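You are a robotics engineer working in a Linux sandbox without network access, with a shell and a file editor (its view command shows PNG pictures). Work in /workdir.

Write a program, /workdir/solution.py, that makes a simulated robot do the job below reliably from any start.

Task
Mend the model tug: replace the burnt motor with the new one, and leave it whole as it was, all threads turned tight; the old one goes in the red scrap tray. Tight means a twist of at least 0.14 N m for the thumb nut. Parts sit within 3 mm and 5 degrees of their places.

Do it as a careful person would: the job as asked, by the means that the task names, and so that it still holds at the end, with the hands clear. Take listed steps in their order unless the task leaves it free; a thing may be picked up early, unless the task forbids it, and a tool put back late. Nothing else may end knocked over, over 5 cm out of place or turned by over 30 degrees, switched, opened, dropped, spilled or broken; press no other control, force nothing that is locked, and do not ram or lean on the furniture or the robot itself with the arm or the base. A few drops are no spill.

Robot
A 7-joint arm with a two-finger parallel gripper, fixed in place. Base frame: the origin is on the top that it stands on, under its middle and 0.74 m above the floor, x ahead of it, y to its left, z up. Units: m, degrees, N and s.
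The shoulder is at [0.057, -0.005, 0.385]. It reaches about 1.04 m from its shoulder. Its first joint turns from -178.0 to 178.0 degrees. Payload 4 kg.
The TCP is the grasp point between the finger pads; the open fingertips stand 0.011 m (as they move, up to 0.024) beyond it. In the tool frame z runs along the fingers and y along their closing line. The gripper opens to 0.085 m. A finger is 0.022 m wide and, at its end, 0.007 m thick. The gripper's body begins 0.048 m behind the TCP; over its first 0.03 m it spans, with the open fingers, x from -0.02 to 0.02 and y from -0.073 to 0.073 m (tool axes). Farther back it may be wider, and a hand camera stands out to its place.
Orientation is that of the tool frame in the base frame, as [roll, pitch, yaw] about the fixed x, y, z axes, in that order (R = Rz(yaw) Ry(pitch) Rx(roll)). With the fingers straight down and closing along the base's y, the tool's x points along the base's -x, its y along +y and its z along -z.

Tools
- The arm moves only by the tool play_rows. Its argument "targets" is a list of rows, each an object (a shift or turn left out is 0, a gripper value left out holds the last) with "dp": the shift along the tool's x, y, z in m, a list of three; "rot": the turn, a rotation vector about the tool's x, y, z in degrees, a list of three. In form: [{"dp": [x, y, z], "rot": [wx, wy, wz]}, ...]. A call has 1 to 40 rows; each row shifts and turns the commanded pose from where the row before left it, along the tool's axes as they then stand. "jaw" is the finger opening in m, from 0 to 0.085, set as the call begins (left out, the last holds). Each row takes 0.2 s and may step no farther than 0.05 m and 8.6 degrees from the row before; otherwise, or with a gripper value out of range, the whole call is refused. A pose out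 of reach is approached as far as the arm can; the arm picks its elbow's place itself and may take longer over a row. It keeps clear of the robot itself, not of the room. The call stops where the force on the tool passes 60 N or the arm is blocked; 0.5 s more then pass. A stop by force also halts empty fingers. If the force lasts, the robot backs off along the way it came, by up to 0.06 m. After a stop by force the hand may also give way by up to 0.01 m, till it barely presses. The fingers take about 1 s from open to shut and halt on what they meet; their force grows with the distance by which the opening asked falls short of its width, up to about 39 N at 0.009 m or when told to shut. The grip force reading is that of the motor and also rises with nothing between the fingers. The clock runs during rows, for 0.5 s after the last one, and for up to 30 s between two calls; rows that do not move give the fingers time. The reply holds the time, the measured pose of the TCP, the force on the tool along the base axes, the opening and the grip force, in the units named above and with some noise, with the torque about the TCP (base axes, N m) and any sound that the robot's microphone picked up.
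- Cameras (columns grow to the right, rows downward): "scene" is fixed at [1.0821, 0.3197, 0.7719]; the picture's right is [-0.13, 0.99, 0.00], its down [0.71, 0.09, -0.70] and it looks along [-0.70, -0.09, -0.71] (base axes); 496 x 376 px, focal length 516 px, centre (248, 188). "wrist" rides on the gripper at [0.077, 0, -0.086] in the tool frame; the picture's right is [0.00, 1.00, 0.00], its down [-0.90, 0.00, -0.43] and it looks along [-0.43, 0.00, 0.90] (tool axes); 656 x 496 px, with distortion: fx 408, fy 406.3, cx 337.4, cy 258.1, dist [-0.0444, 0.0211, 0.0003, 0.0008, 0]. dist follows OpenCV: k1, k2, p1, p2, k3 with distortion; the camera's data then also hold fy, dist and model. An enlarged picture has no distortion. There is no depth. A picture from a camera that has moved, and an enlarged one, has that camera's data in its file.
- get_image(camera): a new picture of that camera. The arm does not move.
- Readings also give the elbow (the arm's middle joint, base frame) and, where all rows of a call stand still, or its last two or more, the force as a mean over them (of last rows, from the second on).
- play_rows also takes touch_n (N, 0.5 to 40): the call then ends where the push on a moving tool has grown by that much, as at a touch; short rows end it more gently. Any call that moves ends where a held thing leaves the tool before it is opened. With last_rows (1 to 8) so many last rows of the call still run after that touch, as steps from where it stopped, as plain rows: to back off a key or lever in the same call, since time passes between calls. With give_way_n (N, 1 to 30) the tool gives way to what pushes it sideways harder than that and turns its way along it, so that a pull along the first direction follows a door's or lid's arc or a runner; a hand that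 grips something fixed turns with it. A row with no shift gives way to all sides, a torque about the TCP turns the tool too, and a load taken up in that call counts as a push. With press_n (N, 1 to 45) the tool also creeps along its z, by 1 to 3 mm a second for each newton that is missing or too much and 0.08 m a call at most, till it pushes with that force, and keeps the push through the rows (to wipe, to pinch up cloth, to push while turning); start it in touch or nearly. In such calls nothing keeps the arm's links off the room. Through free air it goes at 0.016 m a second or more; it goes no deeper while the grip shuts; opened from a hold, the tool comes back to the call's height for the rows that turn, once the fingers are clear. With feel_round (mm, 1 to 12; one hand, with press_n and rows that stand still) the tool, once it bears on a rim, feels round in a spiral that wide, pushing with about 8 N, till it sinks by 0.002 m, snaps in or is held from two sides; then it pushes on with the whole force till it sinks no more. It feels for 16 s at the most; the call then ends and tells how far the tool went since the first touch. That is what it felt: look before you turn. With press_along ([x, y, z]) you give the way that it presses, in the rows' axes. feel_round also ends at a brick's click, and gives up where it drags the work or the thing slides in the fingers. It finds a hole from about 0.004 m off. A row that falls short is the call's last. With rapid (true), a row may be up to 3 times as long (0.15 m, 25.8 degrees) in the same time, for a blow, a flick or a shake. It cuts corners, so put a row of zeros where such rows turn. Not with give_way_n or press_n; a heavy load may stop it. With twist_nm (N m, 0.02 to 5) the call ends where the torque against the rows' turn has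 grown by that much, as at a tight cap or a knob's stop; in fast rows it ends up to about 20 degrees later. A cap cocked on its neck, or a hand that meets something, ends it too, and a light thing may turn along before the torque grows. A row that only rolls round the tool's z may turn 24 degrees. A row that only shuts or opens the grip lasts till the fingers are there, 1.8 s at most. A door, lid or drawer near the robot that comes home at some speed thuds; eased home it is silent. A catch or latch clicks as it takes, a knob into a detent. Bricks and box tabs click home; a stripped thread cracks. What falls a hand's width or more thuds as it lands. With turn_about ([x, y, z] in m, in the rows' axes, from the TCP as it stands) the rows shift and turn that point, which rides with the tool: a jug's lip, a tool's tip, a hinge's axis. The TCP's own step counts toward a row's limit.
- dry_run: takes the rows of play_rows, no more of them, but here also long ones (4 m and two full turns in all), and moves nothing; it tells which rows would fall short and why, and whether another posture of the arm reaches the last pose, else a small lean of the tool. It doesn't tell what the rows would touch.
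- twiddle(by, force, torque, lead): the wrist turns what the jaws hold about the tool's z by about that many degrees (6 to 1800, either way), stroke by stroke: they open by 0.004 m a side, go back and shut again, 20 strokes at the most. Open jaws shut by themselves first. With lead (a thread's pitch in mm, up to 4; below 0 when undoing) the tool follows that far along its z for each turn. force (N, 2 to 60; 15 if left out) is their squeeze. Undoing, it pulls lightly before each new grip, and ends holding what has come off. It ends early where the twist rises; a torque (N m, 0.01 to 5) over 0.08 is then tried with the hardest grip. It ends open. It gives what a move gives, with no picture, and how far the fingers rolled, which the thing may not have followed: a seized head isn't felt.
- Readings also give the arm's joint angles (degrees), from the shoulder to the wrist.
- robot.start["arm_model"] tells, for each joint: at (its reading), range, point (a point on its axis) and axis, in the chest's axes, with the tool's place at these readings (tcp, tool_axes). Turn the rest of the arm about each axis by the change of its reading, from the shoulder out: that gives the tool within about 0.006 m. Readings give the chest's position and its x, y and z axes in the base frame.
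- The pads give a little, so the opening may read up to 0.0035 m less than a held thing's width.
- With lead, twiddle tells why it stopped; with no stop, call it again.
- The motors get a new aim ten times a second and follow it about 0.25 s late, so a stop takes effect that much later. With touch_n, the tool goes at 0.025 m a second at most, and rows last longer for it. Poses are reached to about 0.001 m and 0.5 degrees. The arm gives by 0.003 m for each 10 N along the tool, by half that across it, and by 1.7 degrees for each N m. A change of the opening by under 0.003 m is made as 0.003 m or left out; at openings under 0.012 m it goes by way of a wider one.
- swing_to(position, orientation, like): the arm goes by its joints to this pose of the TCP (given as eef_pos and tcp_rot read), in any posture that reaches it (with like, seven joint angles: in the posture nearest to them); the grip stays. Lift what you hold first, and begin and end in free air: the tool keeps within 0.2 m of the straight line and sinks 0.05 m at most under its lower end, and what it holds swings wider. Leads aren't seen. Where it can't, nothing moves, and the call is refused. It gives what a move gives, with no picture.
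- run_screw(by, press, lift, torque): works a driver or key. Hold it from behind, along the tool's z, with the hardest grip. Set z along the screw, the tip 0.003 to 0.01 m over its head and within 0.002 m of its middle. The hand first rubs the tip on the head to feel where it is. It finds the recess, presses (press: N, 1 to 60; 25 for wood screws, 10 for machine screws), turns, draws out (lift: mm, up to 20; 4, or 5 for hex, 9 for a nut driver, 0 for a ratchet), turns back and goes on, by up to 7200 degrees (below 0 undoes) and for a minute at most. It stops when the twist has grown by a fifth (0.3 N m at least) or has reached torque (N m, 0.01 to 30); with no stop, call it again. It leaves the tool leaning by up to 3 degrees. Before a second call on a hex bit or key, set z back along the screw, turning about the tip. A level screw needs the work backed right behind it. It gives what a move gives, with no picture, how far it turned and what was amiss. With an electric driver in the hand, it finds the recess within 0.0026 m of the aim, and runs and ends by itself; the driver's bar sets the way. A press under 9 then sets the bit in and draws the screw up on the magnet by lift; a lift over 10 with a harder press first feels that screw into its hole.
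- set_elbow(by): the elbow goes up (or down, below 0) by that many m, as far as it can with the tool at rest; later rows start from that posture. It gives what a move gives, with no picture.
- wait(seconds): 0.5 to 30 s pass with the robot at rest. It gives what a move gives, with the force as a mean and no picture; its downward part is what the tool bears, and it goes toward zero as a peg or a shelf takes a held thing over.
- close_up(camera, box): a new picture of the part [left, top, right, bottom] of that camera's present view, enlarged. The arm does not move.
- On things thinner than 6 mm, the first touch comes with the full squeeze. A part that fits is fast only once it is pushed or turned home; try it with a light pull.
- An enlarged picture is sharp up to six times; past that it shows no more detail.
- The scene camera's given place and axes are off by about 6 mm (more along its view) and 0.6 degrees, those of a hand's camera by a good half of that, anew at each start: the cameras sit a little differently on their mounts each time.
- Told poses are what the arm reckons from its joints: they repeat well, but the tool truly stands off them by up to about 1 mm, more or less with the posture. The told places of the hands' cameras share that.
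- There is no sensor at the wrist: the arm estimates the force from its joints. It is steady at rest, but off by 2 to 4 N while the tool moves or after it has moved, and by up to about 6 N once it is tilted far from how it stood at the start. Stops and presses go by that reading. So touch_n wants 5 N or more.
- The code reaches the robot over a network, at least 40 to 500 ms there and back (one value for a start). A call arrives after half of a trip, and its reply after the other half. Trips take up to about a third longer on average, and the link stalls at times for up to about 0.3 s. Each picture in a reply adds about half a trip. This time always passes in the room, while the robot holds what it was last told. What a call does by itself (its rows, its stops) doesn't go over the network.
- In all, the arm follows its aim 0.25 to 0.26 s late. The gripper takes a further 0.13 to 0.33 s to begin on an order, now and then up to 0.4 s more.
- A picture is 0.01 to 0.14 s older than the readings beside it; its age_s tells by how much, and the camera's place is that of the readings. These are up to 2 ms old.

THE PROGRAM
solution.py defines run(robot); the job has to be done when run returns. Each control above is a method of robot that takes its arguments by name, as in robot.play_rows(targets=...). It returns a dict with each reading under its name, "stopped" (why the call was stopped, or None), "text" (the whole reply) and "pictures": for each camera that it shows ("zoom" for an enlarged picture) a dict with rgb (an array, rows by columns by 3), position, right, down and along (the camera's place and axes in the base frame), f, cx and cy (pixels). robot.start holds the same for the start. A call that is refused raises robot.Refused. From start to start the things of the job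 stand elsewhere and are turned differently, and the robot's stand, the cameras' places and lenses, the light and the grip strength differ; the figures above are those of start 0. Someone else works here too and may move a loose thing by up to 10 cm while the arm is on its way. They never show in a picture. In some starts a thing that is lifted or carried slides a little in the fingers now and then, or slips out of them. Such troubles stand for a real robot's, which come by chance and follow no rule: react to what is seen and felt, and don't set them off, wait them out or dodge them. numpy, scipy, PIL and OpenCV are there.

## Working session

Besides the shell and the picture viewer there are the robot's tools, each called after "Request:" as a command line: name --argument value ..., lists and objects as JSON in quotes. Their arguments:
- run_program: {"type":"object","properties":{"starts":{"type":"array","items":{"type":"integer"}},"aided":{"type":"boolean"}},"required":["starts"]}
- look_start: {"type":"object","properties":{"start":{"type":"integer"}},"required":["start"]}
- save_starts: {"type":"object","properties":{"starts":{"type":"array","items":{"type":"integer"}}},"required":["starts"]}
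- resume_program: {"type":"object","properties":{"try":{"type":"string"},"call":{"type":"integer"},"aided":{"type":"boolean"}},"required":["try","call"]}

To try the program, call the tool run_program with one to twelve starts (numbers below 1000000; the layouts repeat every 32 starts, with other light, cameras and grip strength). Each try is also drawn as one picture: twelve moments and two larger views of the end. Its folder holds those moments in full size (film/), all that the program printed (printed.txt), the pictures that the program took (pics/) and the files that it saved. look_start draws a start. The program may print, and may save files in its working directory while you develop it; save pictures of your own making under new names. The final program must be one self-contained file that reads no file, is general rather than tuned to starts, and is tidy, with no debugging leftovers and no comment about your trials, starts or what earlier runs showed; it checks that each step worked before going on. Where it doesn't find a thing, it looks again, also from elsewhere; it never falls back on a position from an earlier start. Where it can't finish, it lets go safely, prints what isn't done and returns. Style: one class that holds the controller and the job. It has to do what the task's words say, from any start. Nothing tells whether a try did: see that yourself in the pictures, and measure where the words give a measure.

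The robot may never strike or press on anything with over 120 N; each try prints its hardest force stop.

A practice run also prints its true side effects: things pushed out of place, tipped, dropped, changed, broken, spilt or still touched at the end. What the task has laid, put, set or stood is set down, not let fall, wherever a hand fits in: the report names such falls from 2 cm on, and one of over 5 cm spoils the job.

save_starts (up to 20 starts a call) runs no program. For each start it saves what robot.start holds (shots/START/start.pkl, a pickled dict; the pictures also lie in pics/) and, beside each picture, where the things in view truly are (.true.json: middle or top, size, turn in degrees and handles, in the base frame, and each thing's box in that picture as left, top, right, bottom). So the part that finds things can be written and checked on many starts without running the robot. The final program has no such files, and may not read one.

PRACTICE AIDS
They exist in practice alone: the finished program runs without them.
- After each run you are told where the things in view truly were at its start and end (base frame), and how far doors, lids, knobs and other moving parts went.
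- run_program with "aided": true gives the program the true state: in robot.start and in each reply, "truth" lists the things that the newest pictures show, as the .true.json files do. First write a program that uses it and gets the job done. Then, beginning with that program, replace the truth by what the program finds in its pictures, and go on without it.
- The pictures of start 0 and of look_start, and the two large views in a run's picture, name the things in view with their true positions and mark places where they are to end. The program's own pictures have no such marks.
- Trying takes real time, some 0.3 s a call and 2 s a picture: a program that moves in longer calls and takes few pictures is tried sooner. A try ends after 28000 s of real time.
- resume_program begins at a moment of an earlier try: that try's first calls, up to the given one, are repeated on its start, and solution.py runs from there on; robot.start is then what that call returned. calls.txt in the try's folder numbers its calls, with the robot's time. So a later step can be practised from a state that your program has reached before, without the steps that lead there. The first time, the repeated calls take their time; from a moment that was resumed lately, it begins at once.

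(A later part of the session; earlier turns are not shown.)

```bash
cd /workdir && cat runs/022_start53/printed.txt; grep -v " track " runs/022_start53/detail.txt | awk '$1>330' | cut -c1-220 | head -150
```

```text
Trying again: the tug is not where it seemed to be.
Trying again: the clamp is not where it was.
Trying again: the clamp stops 20 mm short of its place.
Trying again: the arm did not get there.
Trying again: the arm did not get there.
Trying again: the hull is not where it was.
Trying again: the arm did not get there.
Trying again: the clamp stops 17 mm short of its place.
Trying again: the clamp stops 15 mm short of its place.
Stopped: there is no way to move the fore nut. Not done: screw the fore nut on; screw the aft nut on; tighten the nuts; put the deckhouse back
t 674.7 pics 80
 339.3 see_nut aft nut -> 0.004292  
 354.3 see_nut aft nut -> 0.004902  
 362.6 take_up aft nut -> None  
 363.8 lift 0.008 7 -> False  
 363.8 unscrew aft nut -> None  cpu2
 363.8 plan aft nut aside mat -> [grip w20 c0 hull (-571.4 152.4 79.0|0.0 -0.0 0.1)]  
 377.8 travel (-85.1 -0.3 128.6|-179.6 0.4 -103.3) -> None j7 -111 pred -95 
 378.6 lower 0.1286 [8 8] -> -0.0005 [0.7, 0.8, -0.1] 
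 378.6 track_held #35 aft nut (-87.0 -0.4 103.5|-0.1 -0.2 45.7)  -> [0.6156 (-85.9 0.4 106.3|1.0 -2.0 45.7)]  
 382.9 lower 0.1008 [7 7] 0.004 -> 0.0003106 [0.2, 1.9, 1.6] 
 385.0 put aft nut hull (-571.4 152.4 79.0|0.0 -0.0 0.1) -> None  
 385.0 bring aft nut aside -> None  cpu3
 385.0 plan clamp aside mat -> [grip w44 c0 None (-190.0 -130.0 14.0|0.0 0.0 0.0)]  
 391.2 travel (0.2 -0.3 153.6|180.0 -0.0 0.3) 0.06 -> None j7 -28 pred 7 
 396.5 lower 0.1186 [10 10] -> -0.000139 [0.2, 0.9, 1.2] 
 398.6 take_up clamp -> None  
 400.6 lift 0.015 14 -> False  
 400.6 pick clamp grip w44 c0 -> None  
 405.3 travel (-190.7 -130.5 58.5|-180.0 0.2 0.4) -> None j7 -32 pred 33 
 405.3 lower 0.05855 [8 8] -> -0.0009489 [0.9, 0.8, 1.2] 
 405.3 track_held #39 clamp (-189.4 -130.2 38.1|0.1 0.0 0.0)  -> [0.7167 (-190.1 -129.6 38.0|0.3 0.1 -0.0)]  
 409.2 lower 0.03366 [7 7] 0.004 -> -0.000257 [0.2, 0.1, 1.6] 
 411.7 put clamp None (-190.0 -130.0 14.0|0.0 0.0 0.0) -> None  
 411.7 plan clamp aside mat -> [grip w44 c0 None (-190.0 -130.0 14.0|0.0 0.0 0.0)]  
 414.0 travel (-190.4 -130.2 68.6|-180.0 -0.0 -0.1) 0.06 -> None j7 -32 pred 33 
 418.9 lower 0.03351 [10 10] -> 8.53e-05 [-0.8, 0.1, 0.8] 
 420.9 take_up clamp -> None  
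 422.9 lift 0.015 14 -> False  
 422.9 pick clamp grip w44 c0 -> None  
 425.4 travel (-189.7 -130.8 58.5|179.8 0.0 -0.2) -> None j7 -34 pred 33 
 425.4 lower 0.0585 [8 8] -> -0.0005007 [1.1, 1.8, 0.9] 
 425.4 track_held #43 clamp (-189.2 -130.0 38.1|0.0 -0.0 0.0)  -> [0.7302 (-192.9 -130.6 34.9|0.8 -0.4 -0.8)]  
 429.3 lower 0.03579 [7 7] 0.004 -> -0.00139 [0.5, 0.3, -0.2] 
 431.6 put clamp None (-190.0 -130.0 14.0|0.0 0.0 0.0) !! InterruptedError('the clamp is not where it was')
 435.5 travel (-190.0 -130.0 214.0|-180.0 -0.0 -32.8) 0.085 -> None j7 -29 pred -0 
 435.5 seek [#45] clamp  [. (0.0 0.0 0.0|0.0 0.0 0.0)] -> [[0.8634 (-186.2 -129.1 14.0|0.0 -0.0 0.5)] [0.7699 (-186.3 -128.8 14.0|-180.0 -0.0 0.7)] [0.648 (-182.8 -127.4 4.1|0.0 -0.0 0.7)]]  cpu3
 442.3 travel (-186.2 -129.1 128.8|-180.0 -0.0 17.7) 0.085 -> None j7 -5 pred 50 
 449.1 travel (-186.2 -129.1 128.8|-180.0 0.0 -82.3) 0.085 -> None j7 -77 pred -50 
 449.1 seek [#46 #47] clamp  [. (-186.2 -129.1 14.0|0.0 -0.0 0.5)] -> [[0.8812 (-185.9 -129.2 14.0|0.0 -0.0 0.6)] [0.7822 (-185.9 -129.2 14.0|-180.0 -0.0 0.6)] [0.6246 (-170.4 -129.1 14.0|-180.0 -0.0 0.6)]]  cpu3
 449.1 seek [#47 #46] clamp  [. (-186.2 -129.1 14.0|0.0 -0.0 0.5)] -> [[0.8813 (-185.9 -129.2 14.0|0.0 -0.0 0.6)] [0.7823 (-185.9 -129.2 14.0|-180.0 -0.0 0.6)] [0.3126 (-157.2 -139.5 4.1|-0.0 -0.0 89.8)]]  cpu3
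 449.1 locate clamp -> None  cpu9
 449.1 bring clamp aside -> None  cpu11
 449.1 plan burnt motor tray mat -> [grip w24 c0 tray (-510.5 91.6 23.9|0.0 -0.0 -44.9)]  
 461.1 travel (-0.7 -0.1 139.2|180.0 -0.0 0.3) 0.04 -> None j7 -30 pred 6 
 464.8 lower 0.1041 [10 10] -> -0.0006476 [0.0, 0.1, -0.4] 
 468.7 take_up burnt motor -> None  
 470.8 lift 0.015 14 -> False  
 470.8 pick burnt motor grip w24 c0 -> None  
 475.8 travel (237.5 50.1 67.9|-179.7 -0.0 -0.0) -> None j7 -12 pred 0 
 475.8 lower 0.06786 [8 8] -> -0.0009643 [1.8, 1.2, -1.1] 
 475.8 track_held #50 burnt motor (238.0 48.9 47.4|0.1 0.2 -0.2)  -> [0.6266 (238.0 49.0 47.7|0.2 -0.8 -0.4)]  
 481.8 lower 0.04257 [7 7] 0.004 -> 0.001334 [0.2, -1.0, 0.0] 
 483.9 put burnt motor tray (-510.5 91.6 23.9|0.0 -0.0 -44.9) -> None  
 483.9 bring burnt motor tray -> None  cpu2
 483.9 plan new motor seat mat -> [grip w24 c0 hull (-510.5 91.6 85.0|0.0 -0.0 -44.9)]  
 491.3 travel (-224.1 46.1 73.9|180.0 8.0 63.7) 0.04 -> None j7 -31 pred 56 
 494.9 lower 0.03887 [10 10] -> -0.0004674 [0.7, 0.2, 0.8] 
 499.0 take_up new motor -> None  
 501.1 lift 0.015 14 -> False  
 501.1 pick new motor grip w24 c0 -> None  
 505.9 travel (2.1 -0.2 128.5|-179.9 7.8 0.0) -> None j7 -24 pred 6 
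 505.9 lower 0.1285 [8 8] -> 0.0009043 [0.4, 0.5, -0.5] 
 505.9 track_held #54 new motor (-0.9 0.6 110.9|-0.1 0.4 0.3)  -> [0.6741 (-1.8 1.2 111.3|-0.4 -0.2 0.4)]  
 510.0 lower 0.1181 [8 8] -> -0.0001039 [-0.3, 1.1, 0.1] 
 510.0 track_held #55 new motor (-2.0 -0.7 99.9|-0.2 -0.0 -0.0)  -> [0.6695 (-1.9 -1.0 100.4|-0.1 0.1 -0.1)]  
 514.5 lower 0.1026 [8 20] 0.004 -> 0.0007329 [0.9, 0.3, 1.5] 
 516.8 put new motor hull (-510.5 91.6 85.0|0.0 -0.0 -44.9) -> None  
 516.8 bring new motor seat -> None  cpu2
 516.8 plan clamp seat mat -> [grip w44 c0 hull (-510.5 91.6 99.0|0.0 -0.0 -44.9)]  
 522.1 travel (-185.9 -129.2 68.7|-180.0 -0.0 0.6) 0.06 -> None j7 -27 pred 33 
 524.6 lower 0.03369 [10 10] -> 0.0005087 [0.1, 0.0, 0.4] 
 526.5 take_up clamp -> None  
 528.6 lift 0.015 14 -> False  
 528.6 pick clamp grip w44 c0 -> None  
 532.4 travel (0.0 -1.0 151.3|179.9 0.0 0.4) -> None j7 -26 pred 7 
 532.4 lower 0.1513 [8 8] -> 0.0003848 [-0.3, 0.4, -1.7] 
 532.4 track_held #59 clamp (-1.0 -0.4 131.2|-0.1 -0.1 0.5)  -> [0.733 (0.4 0.6 133.0|0.6 -1.5 -0.1)]  
 536.7 lower 0.1393 [8 8] -> 0.0001741 [1.9, 0.6, 1.3] 
 536.7 track_held #60 clamp (-0.3 0.0 120.8|-0.1 -0.2 -0.0)  -> [0.8369 (-1.8 -1.4 118.6|-0.5 1.1 0.5)]  
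 542.9 lower 0.1187 [8 20] 0.004 -> 0.01984 [0.5, 0.2, 0.7] 
 542.9 put clamp hull (-510.5 91.6 99.0|0.0 -0.0 -44.9) !! InterruptedError('the clamp stops 20 mm short of its place')
 542.9 plan clamp seat mat -> [grip w44 c0 hull (-510.5 91.6 99.0|0.0 -0.0 -44.9)]  
 545.9 travel (3.1 -1.1 150.7|179.7 0.1 -0.7) -> None j7 -26 pred 5 
 545.9 lower 0.1507 [8 8] -> -5.637e-05 [2.0, 0.6, 1.5] 
 545.9 track_held #61 clamp (1.8 -0.3 129.7|-0.0 0.2 -0.5)  -> [0.8482 (1.7 -0.2 129.5|-0.2 0.7 -0.4)]  
 550.2 lower 0.1385 [8 8] -> 0.0006096 [2.1, 0.4, 1.2] 
 550.2 track_held #62 clamp (2.3 -1.8 118.0|-0.1 0.1 -0.9)  -> [0.8431 (2.3 -1.5 118.5|-0.0 0.0 -0.9)]  
 552.4 put clamp hull (-510.5 91.6 99.0|0.0 -0.0 -44.9) !! InterruptedError('the arm did not get there')
 552.4 plan clamp mat -> [grip w44 c0 None (-0.0 120.0 14.1|0.0 0.0 0.0)]  
 553.4 travel (0.3 119.2 59.7|179.8 -0.3 -0.1) !! InterruptedError('the arm did not get there')
 553.4 put clamp None (-0.0 120.0 14.1|0.0 0.0 0.0) !! InterruptedError('the arm did not get there')
 553.4 plan clamp mat -> [grip w44 c0 None (-0.0 120.0 14.1|0.0 0.0 0.0)]  
 558.3 travel (0.3 119.2 59.7|179.8 -0.3 -0.1) -> None j7 -45 pred -9 
 558.3 lower 0.05967 [8 8] -> 2.596e-05 [0.7, 0.2, 0.7] 
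 558.3 track_held #63 clamp (0.5 119.9 39.1|0.1 0.0 -0.1)  -> [0.8274 (0.7 119.7 39.2|0.1 0.6 -0.2)]  
 562.4 lower 0.03454 [7 7] 0.004 -> -0.0003372 [0.4, 0.6, 1.7] 
 564.6 put clamp None (-0.0 120.0 14.1|0.0 0.0 0.0) -> None  
 564.6 plan clamp seat mat -> [grip w44 c0 hull (-510.5 91.6 99.0|0.0 -0.0 -44.9)]  
 566.5 travel (1.5 120.3 68.7|180.0 -0.0 0.4) 0.052 -> None j7 -44 pred -8 
 571.5 lower 0.03369 [10 10] -> 0.0001087 [-1.6, 1.4, 1.4] 
 574.3 take_up clamp -> None  
 577.3 lift 0.015 14 -> False  
 577.3 pick clamp grip w44 c0 -> None  
 581.4 travel (0.8 -2.0 140.5|180.0 -0.1 -1.9) -> None j7 -28 pred 4 
 581.4 lower 0.1405 [8 8] -> -0.0005651 [0.8, 0.1, -0.2] 
 581.4 put clamp hull (-510.5 91.6 99.0|0.0 -0.0 -44.9) !! InterruptedError('the hull is not where it was')
 581.4 plan clamp mat -> [grip w44 c0 None (-60.0 100.0 14.1|0.0 0.0 0.0)]  
 584.7 travel (-59.6 99.3 58.9|-180.0 -0.1 0.0) !! InterruptedError('the arm did not get there')
 584.7 put clamp None (-60.0 100.0 14.1|0.0 0.0 0.0) !! InterruptedError('the arm did not get there')
 584.7 plan clamp mat -> [grip w44 c0 None (-60.0 100.0 14.1|0.0 0.0 0.0)]  
 589.7 travel (-59.6 99.3 58.9|-180.0 -0.1 0.0) -> None j7 -50 pred -7 
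 589.7 lower 0.0589 [8 8] -> 0.0001 [-0.6, 0.4, -0.1] 
 589.7 track_held #68 clamp (-59.9 100.8 39.2|0.1 -0.1 0.1)  -> [0.8574 (-59.9 100.7 39.2|0.1 -0.1 0.1)]  
 593.8 lower 0.0339 [7 7] 0.004 -> 0.0173 [0.2, 0.4, 1.2] 
 593.8 put clamp None (-60.0 100.0 14.1|0.0 0.0 0.0) !! InterruptedError('the clamp stops 17 mm short of its place')
 593.8 plan clamp mat -> [grip w44 c0 None (50.0 100.0 14.1|0.0 0.0 0.0)]  
 600.2 travel (50.4 99.4 58.9|-180.0 -0.1 -0.0) -> None j7 -37 pred -6 
 600.2 lower 0.0589 [8 8] -> -0.0007 [-0.3, 1.7, -0.9] 
 600.2 track_held #69 clamp (50.0 100.8 38.4|0.2 -0.0 -0.0)  -> [0.8302 (49.2 100.7 38.0|0.1 0.1 0.1)]  
 604.5 lower 0.0343 [7 7] 0.004 -> 0.015 [1.8, 1.7, 0.9] 
 604.5 put clamp None (50.0 100.0 14.1|0.0 0.0 0.0) !! InterruptedError('the clamp stops 15 mm short of its place')
 604.5 plan clamp mat -> [grip w44 c0 None (-170.0 110.0 14.0|0.0 0.0 0.0)]  
 611.1 travel (-168.8 109.5 59.3|-179.9 -0.2 -0.1) -> None j7 -66 pred -11 
 611.1 lower 0.0593 [8 8] -> -0.0002958 [0.9, 0.7, 0.3] 
 611.1 track_held #70 clamp (-170.0 110.0 38.8|0.2 0.2 0.3)  -> [0.8644 (-169.3 110.2 39.0|0.2 0.2 0.2)]  
 615.1 lower 0.03401 [7 7] 0.004 -> -0.0003073 [1.1, 0.6, 1.1] 
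 617.5 put clamp None (-170.0 110.0 14.0|0.0 0.0 0.0) -> None  
 622.7 travel (0.5 -1.3 200.0|-180.0 -0.0 -6.2) 0.085 -> None j7 -27 pred 0 
 622.7 seek [#72] hull  [. (0.0 0.0 0.0|0.0 0.0 0.0)] -> [[0.5606 (-5.0 -0.0 -2.0|0.0 -0.0 0.3)] [0.501 (-0.1 -0.2 0.6|0.0 0.0 -179.8)] [0.4729 (2.5 -2.0 0.4|0.0 0.0 -1.3)]]  cpu4
 632.1 travel (-5.0 -0.0 251.9|180.0 -0.0 43.9) 0.085 -> None j7 18 pred 50 
 636.0 travel (-5.0 -0.0 251.9|-180.0 -0.0 -56.1) 0.085 -> None j7 -66 pred -50 
 636.0 seek [#73 #74] hull  [. (-5.0 -0.0 -2.0|0.0 -0.0 0.3)] -> [[0.7266 (-0.1 0.1 0.3|0.0 -0.0 0.3)] [0.5893 (-2.7 -0.2 -4.2|0.0 -0.0 0.1)] [0.5478 (0.0 1.8 0.5|0.0 -0.0 1.2)]]  cpu4
 636.0 seek [#74 #73] hull  [. (-5.0 -0.0 -2.0|0.0 -0.0 0.3)] -> [[0.7792 (-0.5 0.1 -0.3|0.0 0.0 0.3)] [0.438 (-27.7 -1.3 3.5|-0.0 0.0 178.6)] [0.4348 (-32.2 1.0 -4.4|-0.0 0.0 -179.4)]]  cpu5
 636.0 locate hull -> None  cpu14
 636.0 plan clamp seat mat -> [grip w44 c0 hull (-510.5 91.6 99.0|0.0 -0.0 -44.9)]  
 650.3 travel (-169.0 110.3 68.7|180.0 -0.0 -0.4) 0.06 -> None j7 -65 pred -12 
 653.6 lower 0.03369 [10 10] -> -0.0005913 [0.4, 1.5, 1.5] 
 655.5 take_up clamp -> None  
 657.8 lift 0.015 14 -> False  
 657.8 pick clamp grip w44 c0 -> None  
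 661.4 travel (-0.3 -0.6 149.8|-179.9 0.0 0.5) -> None j7 -24 pred 7 
 661.4 lower 0.1498 [8 8] -> 0.000677 [-0.8, 1.4, -0.5] 
 661.4 track_held #77 clamp (-0.7 -0.3 131.3|0.0 -0.3 0.6)  -> [0.8042 (-1.3 -0.3 130.6|0.3 -0.3 0.7)]  
 666.0 lower 0.1405 [8 8] -> -0.0006359 [-0.4, -0.5, 0.3] 
 666.0 track_held #78 clamp (-1.1 -1.3 120.0|0.3 -0.2 0.3)  -> [0.8082 (-0.2 -1.4 120.7|0.2 -0.6 0.3)]  
 670.1 lower 0.1178 [8 20] 0.004 -> 0.0004531 [0.2, -0.7, 1.2] 
 672.2 put clamp hull (-510.5 91.6 99.0|0.0 -0.0 -44.9) -> None  
 672.2 bring clamp seat -> None  cpu20
 672.2 plan fore nut seat mat !! RuntimeError('there is no way to move the fore nut')
 672.2 bring fore nut seat !! RuntimeError('there is no way to move the fore nut')
```

```bash
cd /workdir && ls runs/022_start53 runs/022_start53/film; head -c 1500 runs/022_start53/calls.txt; grep -n "STOP\|SHORT\|SOUND" runs/022_start53/detail.txt | head; awk '$0 ~ /5[34][0-9]\.[0-9]/' runs/022_start53/calls.txt | cut -c1-250 | head -30
```

```text
runs/022_start53:
calls.txt
detail.txt
film
film.png
log.pkl
pics
printed.txt
solution.py

runs/022_start53/film:
00_0s.png
01_23s.png
02_54s.png
03_97s.png
04_122s.png
05_153s.png
06_195s.png
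07_257s.png
08_324s.png
09_449s.png
10_558s.png
11_675s.png
1 0.1 s get_image
2 8.6 s play_rows
3 9.4 s play_rows
4 9.6 s get_image
5 13.1 s get_image
6 16.3 s play_rows
7 16.4 s get_image
8 23.2 s play_rows
9 24.4 s play_rows
10 24.6 s get_image
11 30.5 s play_rows
12 30.6 s get_image
13 33.8 s play_rows
14 33.9 s get_image
15 43.8 s dry_run
16 46.0 s play_rows
17 47.0 s play_rows
18 47.1 s get_image
19 49.4 s dry_run
20 50.2 s play_rows
21 53.0 s play_rows
22 54.1 s play_rows
23 54.2 s get_image
24 54.5 s dry_run
25 55.6 s play_rows
26 59.4 s play_rows
27 60.4 s play_rows
28 60.6 s get_image
29 65.2 s dry_run
30 66.5 s play_rows
31 70.4 s play_rows
32 70.5 s get_image
33 73.7 s dry_run
34 76.4 s play_rows
35 77.8 s play_rows
36 77.9 s get_image
37 78.2 s dry_run
38 79.5 s play_rows
39 82.9 s play_rows
40 84.1 s play_rows
41 84.3 s get_image
42 91.5 s dry_run
43 92.8 s play_rows
44 95.0 s play_rows
45 95.1 s get_image
46 96.4 s play_rows
47 97.2 s play_rows
48 98.0 s play_rows
49 101.9 s play_rows
50 102.7 s play_rows
51 103.5 s play_rows
52 104.4 s play_rows
53 106.5 s play_rows
54 106.7 s get_image
55 108.7 s play_rows
56 109.7 s play_rows
57 111.3 s play_rows
58 112.6 s play_rows
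59 113.4 s play_rows
60 113.5 s get_image
61 114.6 s play_rows
62 117.6 s play_rows
63 119.0 s play_rows
64 120.3 s play_rows
65 120.4 s get_image
66 121.9 s play_rows
67 127.7 s play_rows
68 127.8 s get_image
69 129.0 s play_rows
70 131.0 s play_rows
71 132.7 s play_rows
72 132.8 s get_image
73 134.7 s play_rows
74 135.6 s play_rows
75 137.0 s play_rows
312 530.0 s play_rows
313 532.4 s play_rows
314 532.5 s get_image
315 533.8 s play_rows
316 534.7 s play_rows
317 535.5 s play_rows
318 536.7 s play_rows
319 536.9 s get_image
320 538.2 s play_rows
321 539.0 s play_rows
322 539.8 s play_rows
323 541.3 s play_rows
324 542.9 s play_rows
325 543.0 s dry_run
326 543.9 s play_rows
327 545.1 s play_rows
328 545.9 s play_rows
329 546.0 s get_image
330 547.3 s play_rows
331 548.1 s play_rows
332 549.2 s play_rows
```

View /workdir/runs/022_start53/film.png

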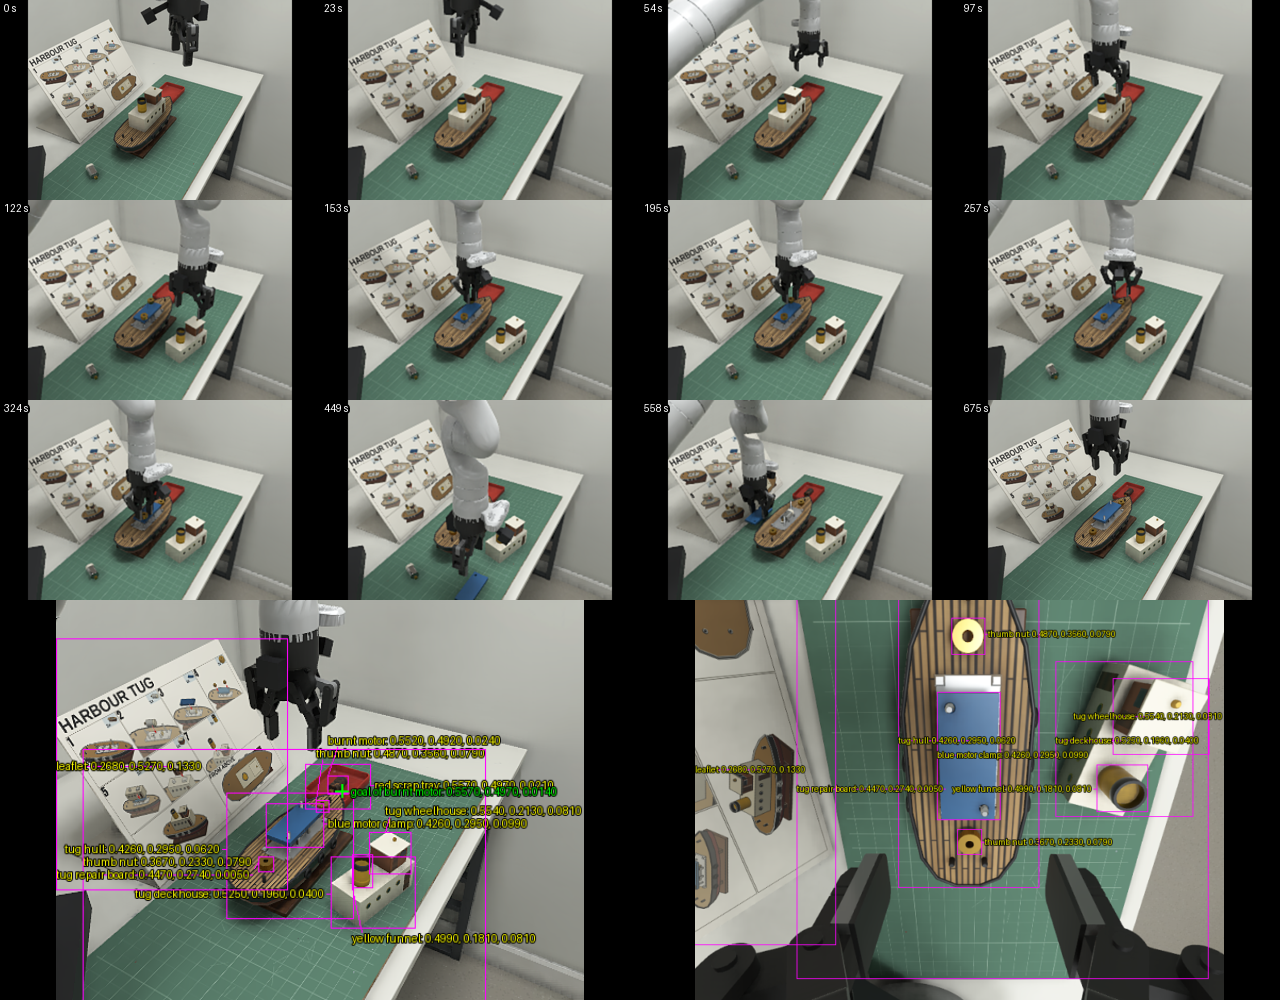

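```bash
cd /workdir && cat runs/022_start44/printed.txt; grep -v " track " runs/022_start44/detail.txt | cut -c1-200 | grep -v "see_nut\|take_up" | head -130
```

```text
Trying again: the tray is not where it was.
Trying again: the arm did not get there.
Trying again: the tray is not where it was.
Trying again: the burnt motor is not where it was.
Trying again: the tray is not where it was.
Trying again: the tray is not where it was.
Trying again: the tray is not where it was.
Trying again: the tray is not where it was.
Trying again: the tray is not where it was.
Stopped: the burnt motor would not go to its place. Not done: lay the burnt motor in the tray; put the new motor in; put the clamp back; screw the fore nut on; screw the aft nut on; tighten the nuts; put the deckhouse back
t 821.2 pics 111
   0.0 find_tug #0 -> [0.7489 (514.8 -145.4 0.0|0.0 -0.0 -0.0)]  cpu3
  10.0 travel (0.0 0.0 320.0|180.0 0.0 0.0) 0.085 -> None j7 2 pred 18 
  10.0 find_tug #1 -> [0.7415 (-2.0 4.0 -0.0|-0.0 -0.0 -0.0)]  cpu3
  17.5 travel (-2.0 4.0 215.0|-180.0 -0.0 -80.0) -> None j7 -71 pred -63 
  23.8 travel (-2.0 4.0 215.0|180.0 0.0 80.0) -> None j7 61 pred 97 
  26.7 travel (-2.0 4.0 215.0|180.0 -0.0 -0.0) -> None j7 -5 pred 17 
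  26.7 calibrate [#1 #2 #3 #4] (-2.0 4.0 -0.0|-0.0 -0.0 -0.0) -> [(-512.0 143.8 6.0|-0.2 -0.2 -0.1) (-4.4 2.3 -0.0|-0.0 -0.0 0.0) 0.1739]  cpu2
  26.7 seek [#0] tray  [. (0.0 0.0 0.0|0.0 0.0 0.0)] -> [[0.5434 (235.3 51.1 0.7|0.0 0.0 0.6)] [0.543 (234.7 51.3 0.1|-0.0 -0.0 -179.9)] [0.3358 (250.0 37.3 0.1|0.0 -0.0 90.3)]]  
  26.7 seek [#1] tray  [. (0.0 0.0 0.0|0.0 0.0 0.0)] -> [[0.09719 (92.6 -0.4 -0.0|0.0 0.0 13.3)] [0.09679 (122.2 28.8 -0.0|-0.0 -0.0 -176.8)] [0.06148 (105.4 20.1 -0.0|0.0 0.0 16.0)]]  
  26.7 seek [#0] new motor  [. (0.0 0.0 0.0|0.0 0.0 0.0)] -> [[0.6832 (-229.8 -53.3 19.9|0.0 0.0 -8.5)] [0.6152 (-226.7 -52.2 21.9|90.0 0.0 -17.4)] [0.5579 (193.4 -232.5 21.8|90.0 -0.0 88.0)]]  cpu2
  26.7 seek [#1] new motor  [. (0.0 0.0 0.0|0.0 0.0 0.0)] -> [[0.3307 (-59.8 24.6 81.9|0.0 0.0 1.5)] [0.2761 (76.7 -22.9 83.9|90.0 -0.0 -179.8)] [0.06262 (-58.1 -17.4 84.9|0.0 0.0 -0.1)]]  cpu3
  39.3 travel (235.3 51.1 200.7|-180.0 0.0 -7.6) 0.085 -> None j7 -8 pred -0 
  39.3 seek [#5] tray  [. (0.0 0.0 0.0|0.0 0.0 0.0)] -> [[0.4795 (234.7 50.7 1.5|0.0 0.0 0.1)] [0.4666 (235.7 50.0 -4.0|0.0 0.0 0.2)] [0.4649 (236.8 50.3 -1.0|-0.0 -0.0 179.4)]]  cpu2
  45.3 travel (234.7 50.7 143.0|-180.0 0.0 42.3) 0.085 -> None j7 38 pred 50 
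  51.3 travel (234.7 50.7 143.0|180.0 0.0 -57.7) 0.085 -> None j7 -56 pred -50 
  51.3 seek [#6 #7] tray  [. (234.7 50.7 1.5|0.0 0.0 0.1)] -> [[0.4441 (234.8 51.4 1.8|0.0 0.0 -0.1)] [0.4301 (232.0 50.2 0.6|0.0 0.0 0.3)] [0.4209 (236.4 51.2 1.4|0.0 0.0 0.0)]]  cpu2
  51.3 seek [#7 #6] tray  [. (234.7 50.7 1.5|0.0 0.0 0.1)] -> [[0.4237 (235.1 51.0 -2.7|0.0 0.0 0.1)] [0.4232 (243.6 51.1 -3.1|0.0 0.0 0.1)] [0.4022 (234.9 49.7 0.7|-0.0 -0.0 178.6)]]  cpu2
  59.6 travel (0.0 -120.0 230.0|-180.0 0.0 -30.3) 0.085 -> None j7 -18 pred -0 
  59.6 seek [#8] tray  [. (0.0 0.0 0.0|0.0 0.0 0.0)] -> [[0.09954 (-137.2 87.5 0.3|0.0 -0.0 90.2)] [0.06839 (153.2 64.8 -0.3|0.0 0.0 0.1)] [0.06698 (230.8 58.6 -0.1|0.0 -0.0 72.6)]]  
  63.2 travel (0.0 80.0 230.0|-180.0 0.0 -8.0) 0.085 -> None j7 -23 pred 0 
  63.2 seek [#9] tray  [. (0.0 0.0 0.0|0.0 0.0 0.0)] -> [[0.1726 (100.3 -9.4 -0.9|0.0 -0.0 89.5)] [0.161 (99.3 7.2 -0.1|0.0 0.0 3.7)] [0.1073 (84.4 12.3 0.0|0.0 -0.0 96.4)]]  
  67.3 travel (-260.0 -120.0 230.0|180.0 0.0 -54.1) 0.085 -> None j7 -15 pred 0 
  67.3 seek [#10] tray  [. (0.0 0.0 0.0|0.0 0.0 0.0)] -> [[0.2357 (-82.9 14.0 0.0|0.0 -0.0 89.0)] [0.2267 (-68.3 16.1 0.2|0.0 -0.0 89.7)] [0.2033 (-83.7 15.1 -0.6|0.0 -0.0 86.6)]]  
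  71.2 travel (-227.0 69.1 227.0|-180.0 10.0 -18.3) 0.085 -> None j7 -19 pred 0 
  71.2 seek [#11] tray  [. (0.0 0.0 0.0|0.0 0.0 0.0)] -> [[0.2185 (-72.3 228.2 -0.2|0.0 -0.0 67.6)] [0.1591 (-64.0 215.8 0.1|-0.0 -0.0 149.7)] [0.1282 (-78.1 229.8 0.1|0.0 -0.0 86.3)]]  
  76.0 travel (227.4 -107.9 227.0|-180.0 -10.0 -20.3) 0.085 -> None j7 -11 pred 0 
  76.0 seek [#12] tray  [. (0.0 0.0 0.0|0.0 0.0 0.0)] -> [[0.5127 (234.9 50.4 -0.4|0.0 0.0 -0.0)] [0.5126 (235.0 49.9 0.5|-0.0 -0.0 179.8)] [0.5072 (235.4 49.6 0.8|-0.0 -0.0 179.4)]]  
  79.5 travel (225.4 83.1 227.0|-180.0 -10.0 -5.1) 0.085 -> None j7 -17 pred -0 
  79.5 seek [#13] tray  [. (0.0 0.0 0.0|0.0 0.0 0.0)] -> [[0.5222 (234.7 52.8 -0.8|0.0 0.0 -0.0)] [0.4966 (236.5 49.7 2.8|-0.0 -0.0 180.0)] [0.3664 (222.1 32.6 -2.3|0.0 -0.0 89.9)]]  cpu2
  84.5 travel (222.1 32.6 139.2|-180.0 0.0 40.7) 0.085 -> None j7 35 pred 50 
  90.7 travel (222.1 32.6 139.2|180.0 0.0 -59.3) 0.085 -> None j7 -59 pred -50 
  90.7 seek [#14 #15] tray  [. (222.1 32.6 -2.3|0.0 -0.0 89.9)] -> [[0.4774 (237.2 50.3 -0.6|0.0 0.0 0.0)] [0.4504 (234.3 50.2 -1.5|-0.0 -0.0 -180.0)] [0.4479 (234.4 53.3 -1.1|0.0 0.0 0.1)]]  cpu2
  90.7 seek [#15 #14] tray  [. (222.1 32.6 -2.3|0.0 -0.0 89.9)] -> [[0.4326 (234.9 50.9 -0.8|-0.0 0.0 0.0)] [0.4129 (234.6 50.6 1.1|-0.0 -0.0 180.0)] [0.4108 (234.7 50.7 0.7|-0.0 -0.0 179.9)]]  
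  90.7 locate tray -> None  cpu17
  99.4 travel (-229.8 -53.3 219.9|180.0 0.0 -41.7) 0.085 -> None j7 -24 pred -1 
  99.4 seek [#16] new motor  [. (0.0 0.0 0.0|0.0 0.0 0.0)] -> [[0.7096 (-231.5 -51.9 21.8|90.0 0.0 -10.8)] [0.6385 (-231.5 -49.2 19.9|0.0 0.0 -12.6)] [0.5216 (-98.8 169.2 19.9|-0.0 0.0 -107.7)]]  cpu3
 106.9 travel (-231.5 -51.9 107.1|-180.0 0.0 8.3) 0.085 -> None j7 -12 pred 50 
 113.2 travel (-231.5 -51.9 107.1|180.0 0.0 -91.7) 0.085 -> None j7 -73 pred -50 
 113.2 seek [#17 #18] new motor  [. (-231.5 -51.9 21.8|90.0 0.0 -10.8)] -> [[0.7132 (-231.9 -51.7 19.9|0.0 0.0 -10.8)] [0.5176 (-231.8 -52.6 21.8|90.0 0.0 -10.8)] [0.4794 (-383.4 -163.8 21.9|90.0 -0.0
 113.2 seek [#18 #17] new motor  [. (-231.5 -51.9 21.8|90.0 0.0 -10.8)] -> [[0.7132 (-231.9 -51.7 19.9|0.0 0.0 -10.8)] [0.5185 (-231.8 -52.7 21.8|90.0 0.0 -10.8)] [0.358 (-386.5 -22.4 19.9|0.0 -0.0 90
 113.2 locate new motor -> None  cpu9
 113.2 plan deckhouse aside mat -> [grip w58 c0 None (0.0 -140.0 35.5|0.0 0.0 -15.0)]  
 124.8 travel (0.0 -0.0 197.7|180.0 0.0 0.0) 0.074 -> None j7 -13 pred 17 
 131.3 lower 0.1211 [10 10] -> 0.0007323 [-1.2, 0.8, -0.8] 
 136.0 lift 0.015 14 -> False  
 136.0 pick deckhouse grip w58 c0 -> None  
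 139.9 travel (-0.4 -139.7 84.1|-179.9 0.0 -15.0) -> None j7 -14 pred 17 
 139.9 lower 0.0841 [8 8] -> 0.0012 [-0.1, -1.6, -2.4] 
 139.9 track_held #21 deckhouse (-0.6 -140.6 61.7|-0.3 -0.3 -15.4)  -> [0.8088 (-1.0 -140.1 61.7|-0.7 -0.5 -15.3)]  
 143.7 lower 0.05907 [7 7] 0.004 -> 0.0004265 [-1.1, 0.2, -0.4] 
 146.1 put deckhouse None (0.0 -140.0 35.5|0.0 0.0 -15.0) -> None  
 146.1 bring deckhouse aside -> None  
 146.1 bring wheelhouse seat -> None  
 146.1 bring funnel seat -> None  
 153.2 travel (39.5 12.8 167.3|180.0 -0.0 -172.4) 0.033 -> None j7 -153 pred -158 
 156.6 lower 0.1325 [10 10] -> -0.0006677 [-1.3, -1.1, -0.3] 
 253.1 lift 0.008 7 -> False  
 253.1 unscrew fore nut -> None  cpu2
 253.1 plan fore nut aside mat -> [grip w20 c0 hull (-424.4 143.0 79.0|0.0 -0.0 120.0)]  
 265.0 travel (86.1 0.1 127.4|-179.9 0.2 -44.9) -> None j7 -52 pred -30 
 265.8 lower 0.1274 [8 8] -> -0.0005 [0.1, -0.7, -2.1] 
 265.8 track_held #31 fore nut (85.5 -1.2 103.5|0.1 -0.2 119.9)  -> [0.6412 (86.9 -0.9 104.5|-0.1 1.0 119.9)]  
 269.8 lower 0.1014 [7 7] 0.004 -> 0.000755 [0.0, -0.3, 1.1] 
 271.9 put fore nut hull (-424.4 143.0 79.0|0.0 -0.0 120.0) -> None  
 271.9 bring fore nut aside -> None  cpu3
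 277.6 travel (-40.3 -12.9 167.3|180.0 -0.0 -178.3) 0.033 -> None j7 -153 pred -158 
 280.9 lower 0.1324 [10 10] -> -0.000261 [-1.1, -1.5, -0.7] 
 377.2 lift 0.008 7 -> False  
 377.2 unscrew aft nut -> None  cpu2
 377.2 plan aft nut aside mat -> [grip w20 c0 hull (-596.4 143.0 79.0|0.0 -0.0 60.0)]  
 390.3 travel (-85.1 -1.7 128.3|179.9 0.2 -103.0) -> None j7 -101 pred -81 
 391.2 lower 0.1283 [8 8] -> -0.0002 [-2.0, -0.5, -3.1] 
 391.2 track_held #41 aft nut (-85.7 -1.4 103.8|-0.3 -0.1 60.6)  -> [0.555 (-84.8 -2.8 107.7|1.1 -4.5 60.6)]  
 396.2 lower 0.09921 [7 7] 0.004 -> 0.002585 [-0.3, -0.1, -0.8] 
 398.3 put aft nut hull (-596.4 143.0 79.0|0.0 -0.0 60.0) -> None  
 398.3 bring aft nut aside -> None  cpu3
 398.3 plan clamp aside mat -> [grip w44 c25 None (-90.0 110.0 14.1|0.0 0.0 0.0)]  
 404.8 travel (-24.5 -1.1 153.6|180.0 0.0 0.4) 0.06 -> None j7 -20 pred 19 
 409.5 lower 0.1186 [10 10] -> 0.0003587 [-0.5, 0.1, -0.5] 
 414.0 lift 0.015 14 -> False  
 414.0 pick clamp grip w44 c25 -> None  
 417.7 travel (-115.0 110.0 57.7|179.8 0.4 -0.1) -> None j7 -60 pred 5 
 417.7 lower 0.05767 [8 8] -> -7.179e-05 [-0.1, -1.7, -0.9] 
 417.7 track_held #45 clamp (-89.7 109.7 39.0|0.3 -0.0 -0.2)  -> [0.8333 (-90.5 109.7 37.9|0.2 0.5 -0.2)]  
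 421.6 lower 0.03353 [7 7] 0.004 -> -0.000426 [-1.3, -0.2, -2.3] 
 423.8 put clamp None (-90.0 110.0 14.1|0.0 0.0 0.0) -> None  
 423.8 bring clamp aside -> None  
 423.8 plan burnt motor tray mat -> [grip w24 c0 tray (-510.4 143.0 23.9|0.0 0.0 0.0)]  
 428.1 travel (-0.0 -0.9 139.2|180.0 0.0 0.3) 0.04 -> None j7 -20 pred 18 
 432.9 lower 0.1042 [10 10] -> 0.0004462 [0.3, -1.6, -1.5] 
 438.4 lift 0.015 14 -> False  
 438.4 pick burnt motor grip w24 c0 -> None  
 443.0 travel (237.3 50.3 68.6|179.9 -0.2 0.2) -> None j7 -7 pred 8 
 443.0 lower 0.06864 [8 8] -> 0.0003583 [-0.6, -0.1, -1.2] 
 443.0 put burnt motor tray (-510.4 143.0 23.9|0.0 0.0 0.0) !! InterruptedError('the tray is not where it was')
 443.0 plan burnt motor mat -> [grip w24 c0 None (130.0 100.0 19.9|0.0 0.0 0.0)]  
 447.6 travel (130.2 100.0 65.2|179.9 -0.2 0.1) -> None j7 -26 pred 4 
 447.6 lower 0.0652 [8 8] -> -0.0004 [-0.5, -2.0, -1.1] 
 447.6 track_held #50 burnt motor (130.1 99.9 44.5|-0.3 0.1 0.1)  -> [0.6347 (130.1 99.8 44.9|-0.4 -1.1 -0.1)]  
 451.5 lower 0.03977 [7 7] 0.004 -> 0.0009321 [0.1, -1.1, -0.7] 
 453.6 put burnt motor None (130.0 100.0 19.9|0.0 0.0 0.0) -> None  
 457.6 travel (237.2 50.3 199.4|-180.0 0.0 -7.7) 0.085 -> None j7 -11 pred -0 
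 457.6 seek [#52] tray  [. (0.0 0.0 0.0|0.0 0.0 0.0)] -> [[0.5002 (236.6 49.6 -1.8|-0.0 -0.0 -180.0)] [0.4892 (236.2 49.7 -2.8|0.0 0.0 0.1)] [0.4141 (235.4 48.8 -1.4|-0.0 -0.0 177.7)]]  cpu2
 463.4 travel (236.6 49.6 139.8|-180.0 0.0 42.3) 0.085 -> None j7 35 pred 50 
 469.5 travel (236.6 49.6 139.8|180.0 0.0 -57.7) 0.085 -> None j7 -61 pred -50 
 469.5 seek [#53 #54] tray  [. (236.6 49.6 -1.8|-0.0 -0.0 -180.0)] -> [[0.4522 (234.7 51.3 1.7|-0.0 0.0 -0.0)] [0.4363 (234.6 50.7 0.9|-0.0 0.0 -0.1)] [0.4266 (236.3 50.1 1.3|0.0 0.0 0.2)]]  cpu2
 469.5 seek [#54 #53] tray  [. (236.6 49.6 -1.8|-0.0 -0.0 -180.0)] -> [[0.4498 (237.0 48.0 2.1|0.0 0.0 0.0)] [0.4277 (235.1 50.6 -1.7|-0.0 -0.0 -179.9)] [0.4267 (235.1 50.5 -1.2|-0.0 0.0 0.1)]]  cpu2
 469.5 locate tray -> None  cpu7
 469.5 plan burnt motor tray mat -> [grip w24 c0 tray (-510.4 143.0 23.9|0.0 0.0 0.0)]  
 478.0 travel (128.8 100.1 74.1|-180.0 0.0 -0.1) 0.04 -> None j7 -27 pred 4 
 482.8 lower 0.03905 [10 10] -> 0.0001462 [0.1, -0.5, -0.5] 
 488.4 lift 0.015 14 -> False  
 488.4 pick burnt motor grip w24 c0 -> None  
 490.8 travel (234.8 51.9 69.8|179.9 -0.2 0.1) !! InterruptedError('the arm did not get there')
 490.8 put burnt motor tray (-510.4 143.0 23.9|0.0 0.0 0.0) !! InterruptedError('the arm did not get there')
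 490.8 plan burnt motor tray mat -> [grip w24 c0 tray (-510.4 143.0 23.9|0.0 0.0 0.0)]  
 492.6 travel (234.8 51.9 69.8|179.9 -0.2 0.1) -> None j7 -8 pred 8 
 492.6 lower 0.06976 [8 8] -> 0.0007379 [-0.6, -0.9, -1.1] 
 492.6 put burnt motor tray (-510.4 143.0 23.9|0.0 0.0 0.0) !! InterruptedError('the tray is not where it was')
 492.6 plan burnt motor mat -> [grip w24 c0 None (130.0 100.0 19.9|0.0 0.0 0.0)]  
 498.1 travel (130.1 100.6 64.1|179.9 -0.2 0.1) -> None j7 -27 pred 4 
 498.1 lower 0.0641 [8 8] -> -0.0003 [-0.7, -0.7, -2.1] 
 498.1 track_held #58 burnt motor (132.5 99.2 44.6|-0.1 -0.2 -0.0)  -> [0 (132.5 99.2 44.6|-0.1 -0.2 -0.0)]  
 502.7 lower 0.0391 [7 7] 0.004 -> -0.0002 [-0.5, -0.3, -0.3] 
 505.2 put burnt motor None (130.0 100.0 19.9|0.0 0.0 0.0) !! InterruptedError('the burnt motor is not where it was')
 508.7 travel (234.7 51.3 201.7|-180.0 0.0 -7.6) 0.085 -> None j7 -12 pred 0 
 508.7 seek [#60] tray  [. (0.0 0.0 0.0|0.0 0.0 0.0)] -> [[0.4826 (235.3 49.8 -0.4|-0.0 -0.0 180.0)] [0.4789 (234.7 49.8 -2.6|0.0 0.0 0.1)] [0.4614 (236.9 49.7 -1.4|-0.0 -0.0 -179.9)]]  cpu2
 514.6 travel (235.3 49.8 141.2|-180.0 0.0 42.3) 0.085 -> None j7 34 pred 50 
 520.6 travel (235.3 49.8 141.2|180.0 0.0 -57.7) 0.085 -> None j7 -62 pred -50 
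 520.6 seek [#61 #62] tray  [. (235.3 49.8 -0.4|-0.0 -0.0 180.0)] -> [[0.453 (235.0 49.9 -0.4|0.0 0.0 0.1)] [0.4322 (236.2 50.0 0.5|0.0 0.0 0.3)] [0.4301 (236.2 49.9 0.9|-0.0 -0.0 -179.8)]]  cpu2
```

```bash
cd /workdir && awk '$1>405 && $1<432' runs/022_start53/detail.txt | grep " track " | cut -c1-200; awk '$1>505 && $1<585' runs/022_start53/detail.txt | grep " track " | cut -c1-200; awk '$1>660' runs/022_start53/detail.txt | grep " track " | cut -c1-200; echo; awk '$2>486 && $2<506' runs/022_start44/calls.txt; awk '$2>548 && $2<590' runs/022_start53/calls.txt; cat tools/show.py
```

```text
 411.7 track #40 clamp (-190.0 -130.0 14.0|0.0 0.0 0.0)  -> [0.8869 (-190.4 -130.2 14.0|0.0 -0.0 -0.0)]  
 414.0 track #41 clamp (-190.4 -130.2 14.0|0.0 -0.0 -0.0)  -> [0.8819 (-190.4 -130.1 14.0|0.0 -0.0 -0.1)]  
 420.9 track #42 clamp (-190.4 -130.1 14.0|0.0 -0.0 -0.1)  -> [0.6011 (-190.5 -129.3 14.0|0.0 -0.0 -0.1)]  
 431.6 track #44 clamp (-190.0 -130.0 14.0|0.0 0.0 0.0)  -> [0.3675 (-193.5 -132.9 14.0|0.0 -0.0 -3.4)]  
 505.9 track #54 hull (-0.5 0.1 -0.0|-0.0 0.0 0.2)  -> [0.6957 (-1.0 -0.1 -0.0|-0.0 0.0 0.2)]  
 510.0 track #55 hull (-1.0 -0.1 -0.0|-0.0 0.0 0.2)  -> [0.725 (-0.5 -0.0 -0.0|-0.0 0.0 0.3)]  
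 516.8 track #56 hull (-0.5 -0.0 -0.0|-0.0 0.0 0.3)  -> [0.613 (-0.2 -0.1 -0.0|-0.0 0.0 0.4)]  
 516.8 track #56 new motor (-0.2 -0.1 84.9|-0.0 0.0 0.4)  -> [0.7196 (-0.5 0.3 84.9|-0.0 0.0 0.1)]  
 522.1 track #57 clamp (-185.9 -129.2 14.0|0.0 -0.0 0.6)  -> [0.8795 (-186.2 -129.1 14.0|0.0 -0.0 0.6)]  
 526.5 track #58 clamp (-186.2 -129.1 14.0|0.0 -0.0 0.6)  -> [0.7583 (-186.0 -128.7 14.0|0.0 -0.0 0.5)]  
 532.4 track #59 hull (-0.2 -0.1 -0.0|-0.0 0.0 0.4)  -> [0.6728 (-0.4 0.2 -0.0|-0.0 0.0 0.2)]  
 536.7 track #60 hull (-0.4 0.2 -0.0|-0.0 0.0 0.2)  -> [0.524 (2.8 -0.7 -0.0|-0.0 0.0 -0.6)]  
 545.9 track #61 hull (2.8 -0.7 -0.0|-0.0 0.0 -0.6)  -> [0.4707 (2.4 -0.8 -0.0|-0.0 0.0 -1.1)]  
 550.2 track #62 hull (2.4 -0.8 -0.0|-0.0 0.0 -1.1)  -> [0.4577 (0.5 -1.3 -0.0|-0.0 0.0 -1.9)]  
 564.6 track #64 clamp (-0.0 120.0 14.1|0.0 0.0 0.0)  -> [0.9156 (1.5 120.3 14.0|0.0 -0.0 0.4)]  
 566.5 track #65 clamp (1.5 120.3 14.0|0.0 -0.0 0.4)  -> [0.921 (1.4 120.2 14.0|0.0 -0.0 0.4)]  
 574.3 track #66 clamp (1.4 120.2 14.0|0.0 -0.0 0.4)  -> [0.8459 (1.2 121.2 14.0|0.0 -0.0 0.4)]  
 581.4 track #67 hull (0.5 -1.3 -0.0|-0.0 0.0 -1.9)  -> [0.2572 (1.9 -7.4 -0.0|-0.0 0.0 -8.4)]  
 661.4 track #77 hull (-0.5 0.1 -0.3|0.0 0.0 0.3)  -> [0.7098 (-0.7 -0.2 -0.3|0.0 -0.0 0.3)]  
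 666.0 track #78 hull (-0.7 -0.2 -0.3|0.0 -0.0 0.3)  -> [0.7177 (-0.5 -0.2 -0.3|0.0 0.0 0.2)]  
 672.2 track #79 hull (-0.5 -0.2 -0.3|0.0 0.0 0.2)  -> [0.7329 (-0.7 -0.1 -0.3|0.0 0.0 0.3)]  
 672.2 track #79 clamp (-0.7 -0.1 98.7|0.0 0.0 0.3)  -> [0.9231 (-1.0 0.2 98.7|0.0 0.0 0.2)]  

295 486.6 s play_rows
296 486.7 s get_image
297 488.4 s play_rows
298 489.3 s play_rows
299 490.8 s play_rows
300 490.9 s dry_run
301 491.9 s play_rows
302 492.6 s play_rows
303 492.7 s get_image
304 493.1 s dry_run
305 494.5 s play_rows
306 496.6 s play_rows
307 498.1 s play_rows
308 498.2 s get_image
309 499.9 s play_rows
310 502.7 s play_rows
311 504.1 s play_rows
312 505.2 s play_rows
313 505.3 s get_image
314 505.5 s dry_run
331 548.1 s play_rows
332 549.2 s play_rows
333 550.2 s play_rows
334 550.3 s get_image
335 551.6 s play_rows
336 552.4 s play_rows
337 552.6 s dry_run
338 553.4 s play_rows
339 553.6 s dry_run
340 554.4 s play_rows
341 556.3 s play_rows
342 558.3 s play_rows
343 558.4 s get_image
344 559.5 s play_rows
345 562.4 s play_rows
346 563.6 s play_rows
347 564.6 s play_rows
348 564.8 s get_image
349 565.3 s dry_run
350 566.5 s play_rows
351 566.7 s get_image
352 567.8 s play_rows
353 568.6 s play_rows
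354 569.5 s play_rows
355 571.5 s play_rows
356 572.4 s play_rows
357 574.3 s play_rows
358 574.4 s get_image
359 577.3 s play_rows
360 578.8 s play_rows
361 580.6 s play_rows
362 581.4 s play_rows
363 581.6 s get_image
364 582.0 s dry_run
365 583.1 s play_rows
366 584.7 s play_rows
367 584.9 s dry_run
368 585.7 s play_rows
369 587.3 s play_rows
370 589.7 s play_rows
371 589.8 s get_image
import sys; sys.path.insert(0,'/workdir/dev')
from geo import *
# show.py ncols scale run:idx run:idx ...
n=int(sys.argv[1]); sc=float(sys.argv[2]); o=[]; C={}
for a in sys.argv[3:]:
    run,idx=a.split(':')
    if run not in C: C[run]=log(run)
    for i in idx.split(','):
        l=C[run][int(i)]; im=np.ascontiguousarray(l['pic']['rgb'][...,::-1]); c=np.zeros((496,656,3),np.uint8); c[:im.shape[0],:im.shape[1]]=im[:496,:656]
        c=cv2.resize(c,None,fx=sc,fy=sc,interpolation=cv2.INTER_CUBIC if sc>1 else cv2.INTER_AREA)
        cv2.putText(c,f"{run[4:]}:{i} {l['tag']}",(3,14),0,0.5,(255,0,255),1); o.append(c)
while len(o)%n: o.append(np.zeros_like(o[0]))
cv2.imwrite('/workdir/view/a.png',np.vstack([np.hstack(o[i:i+n]) for i in range(0,len(o),n)]))
```

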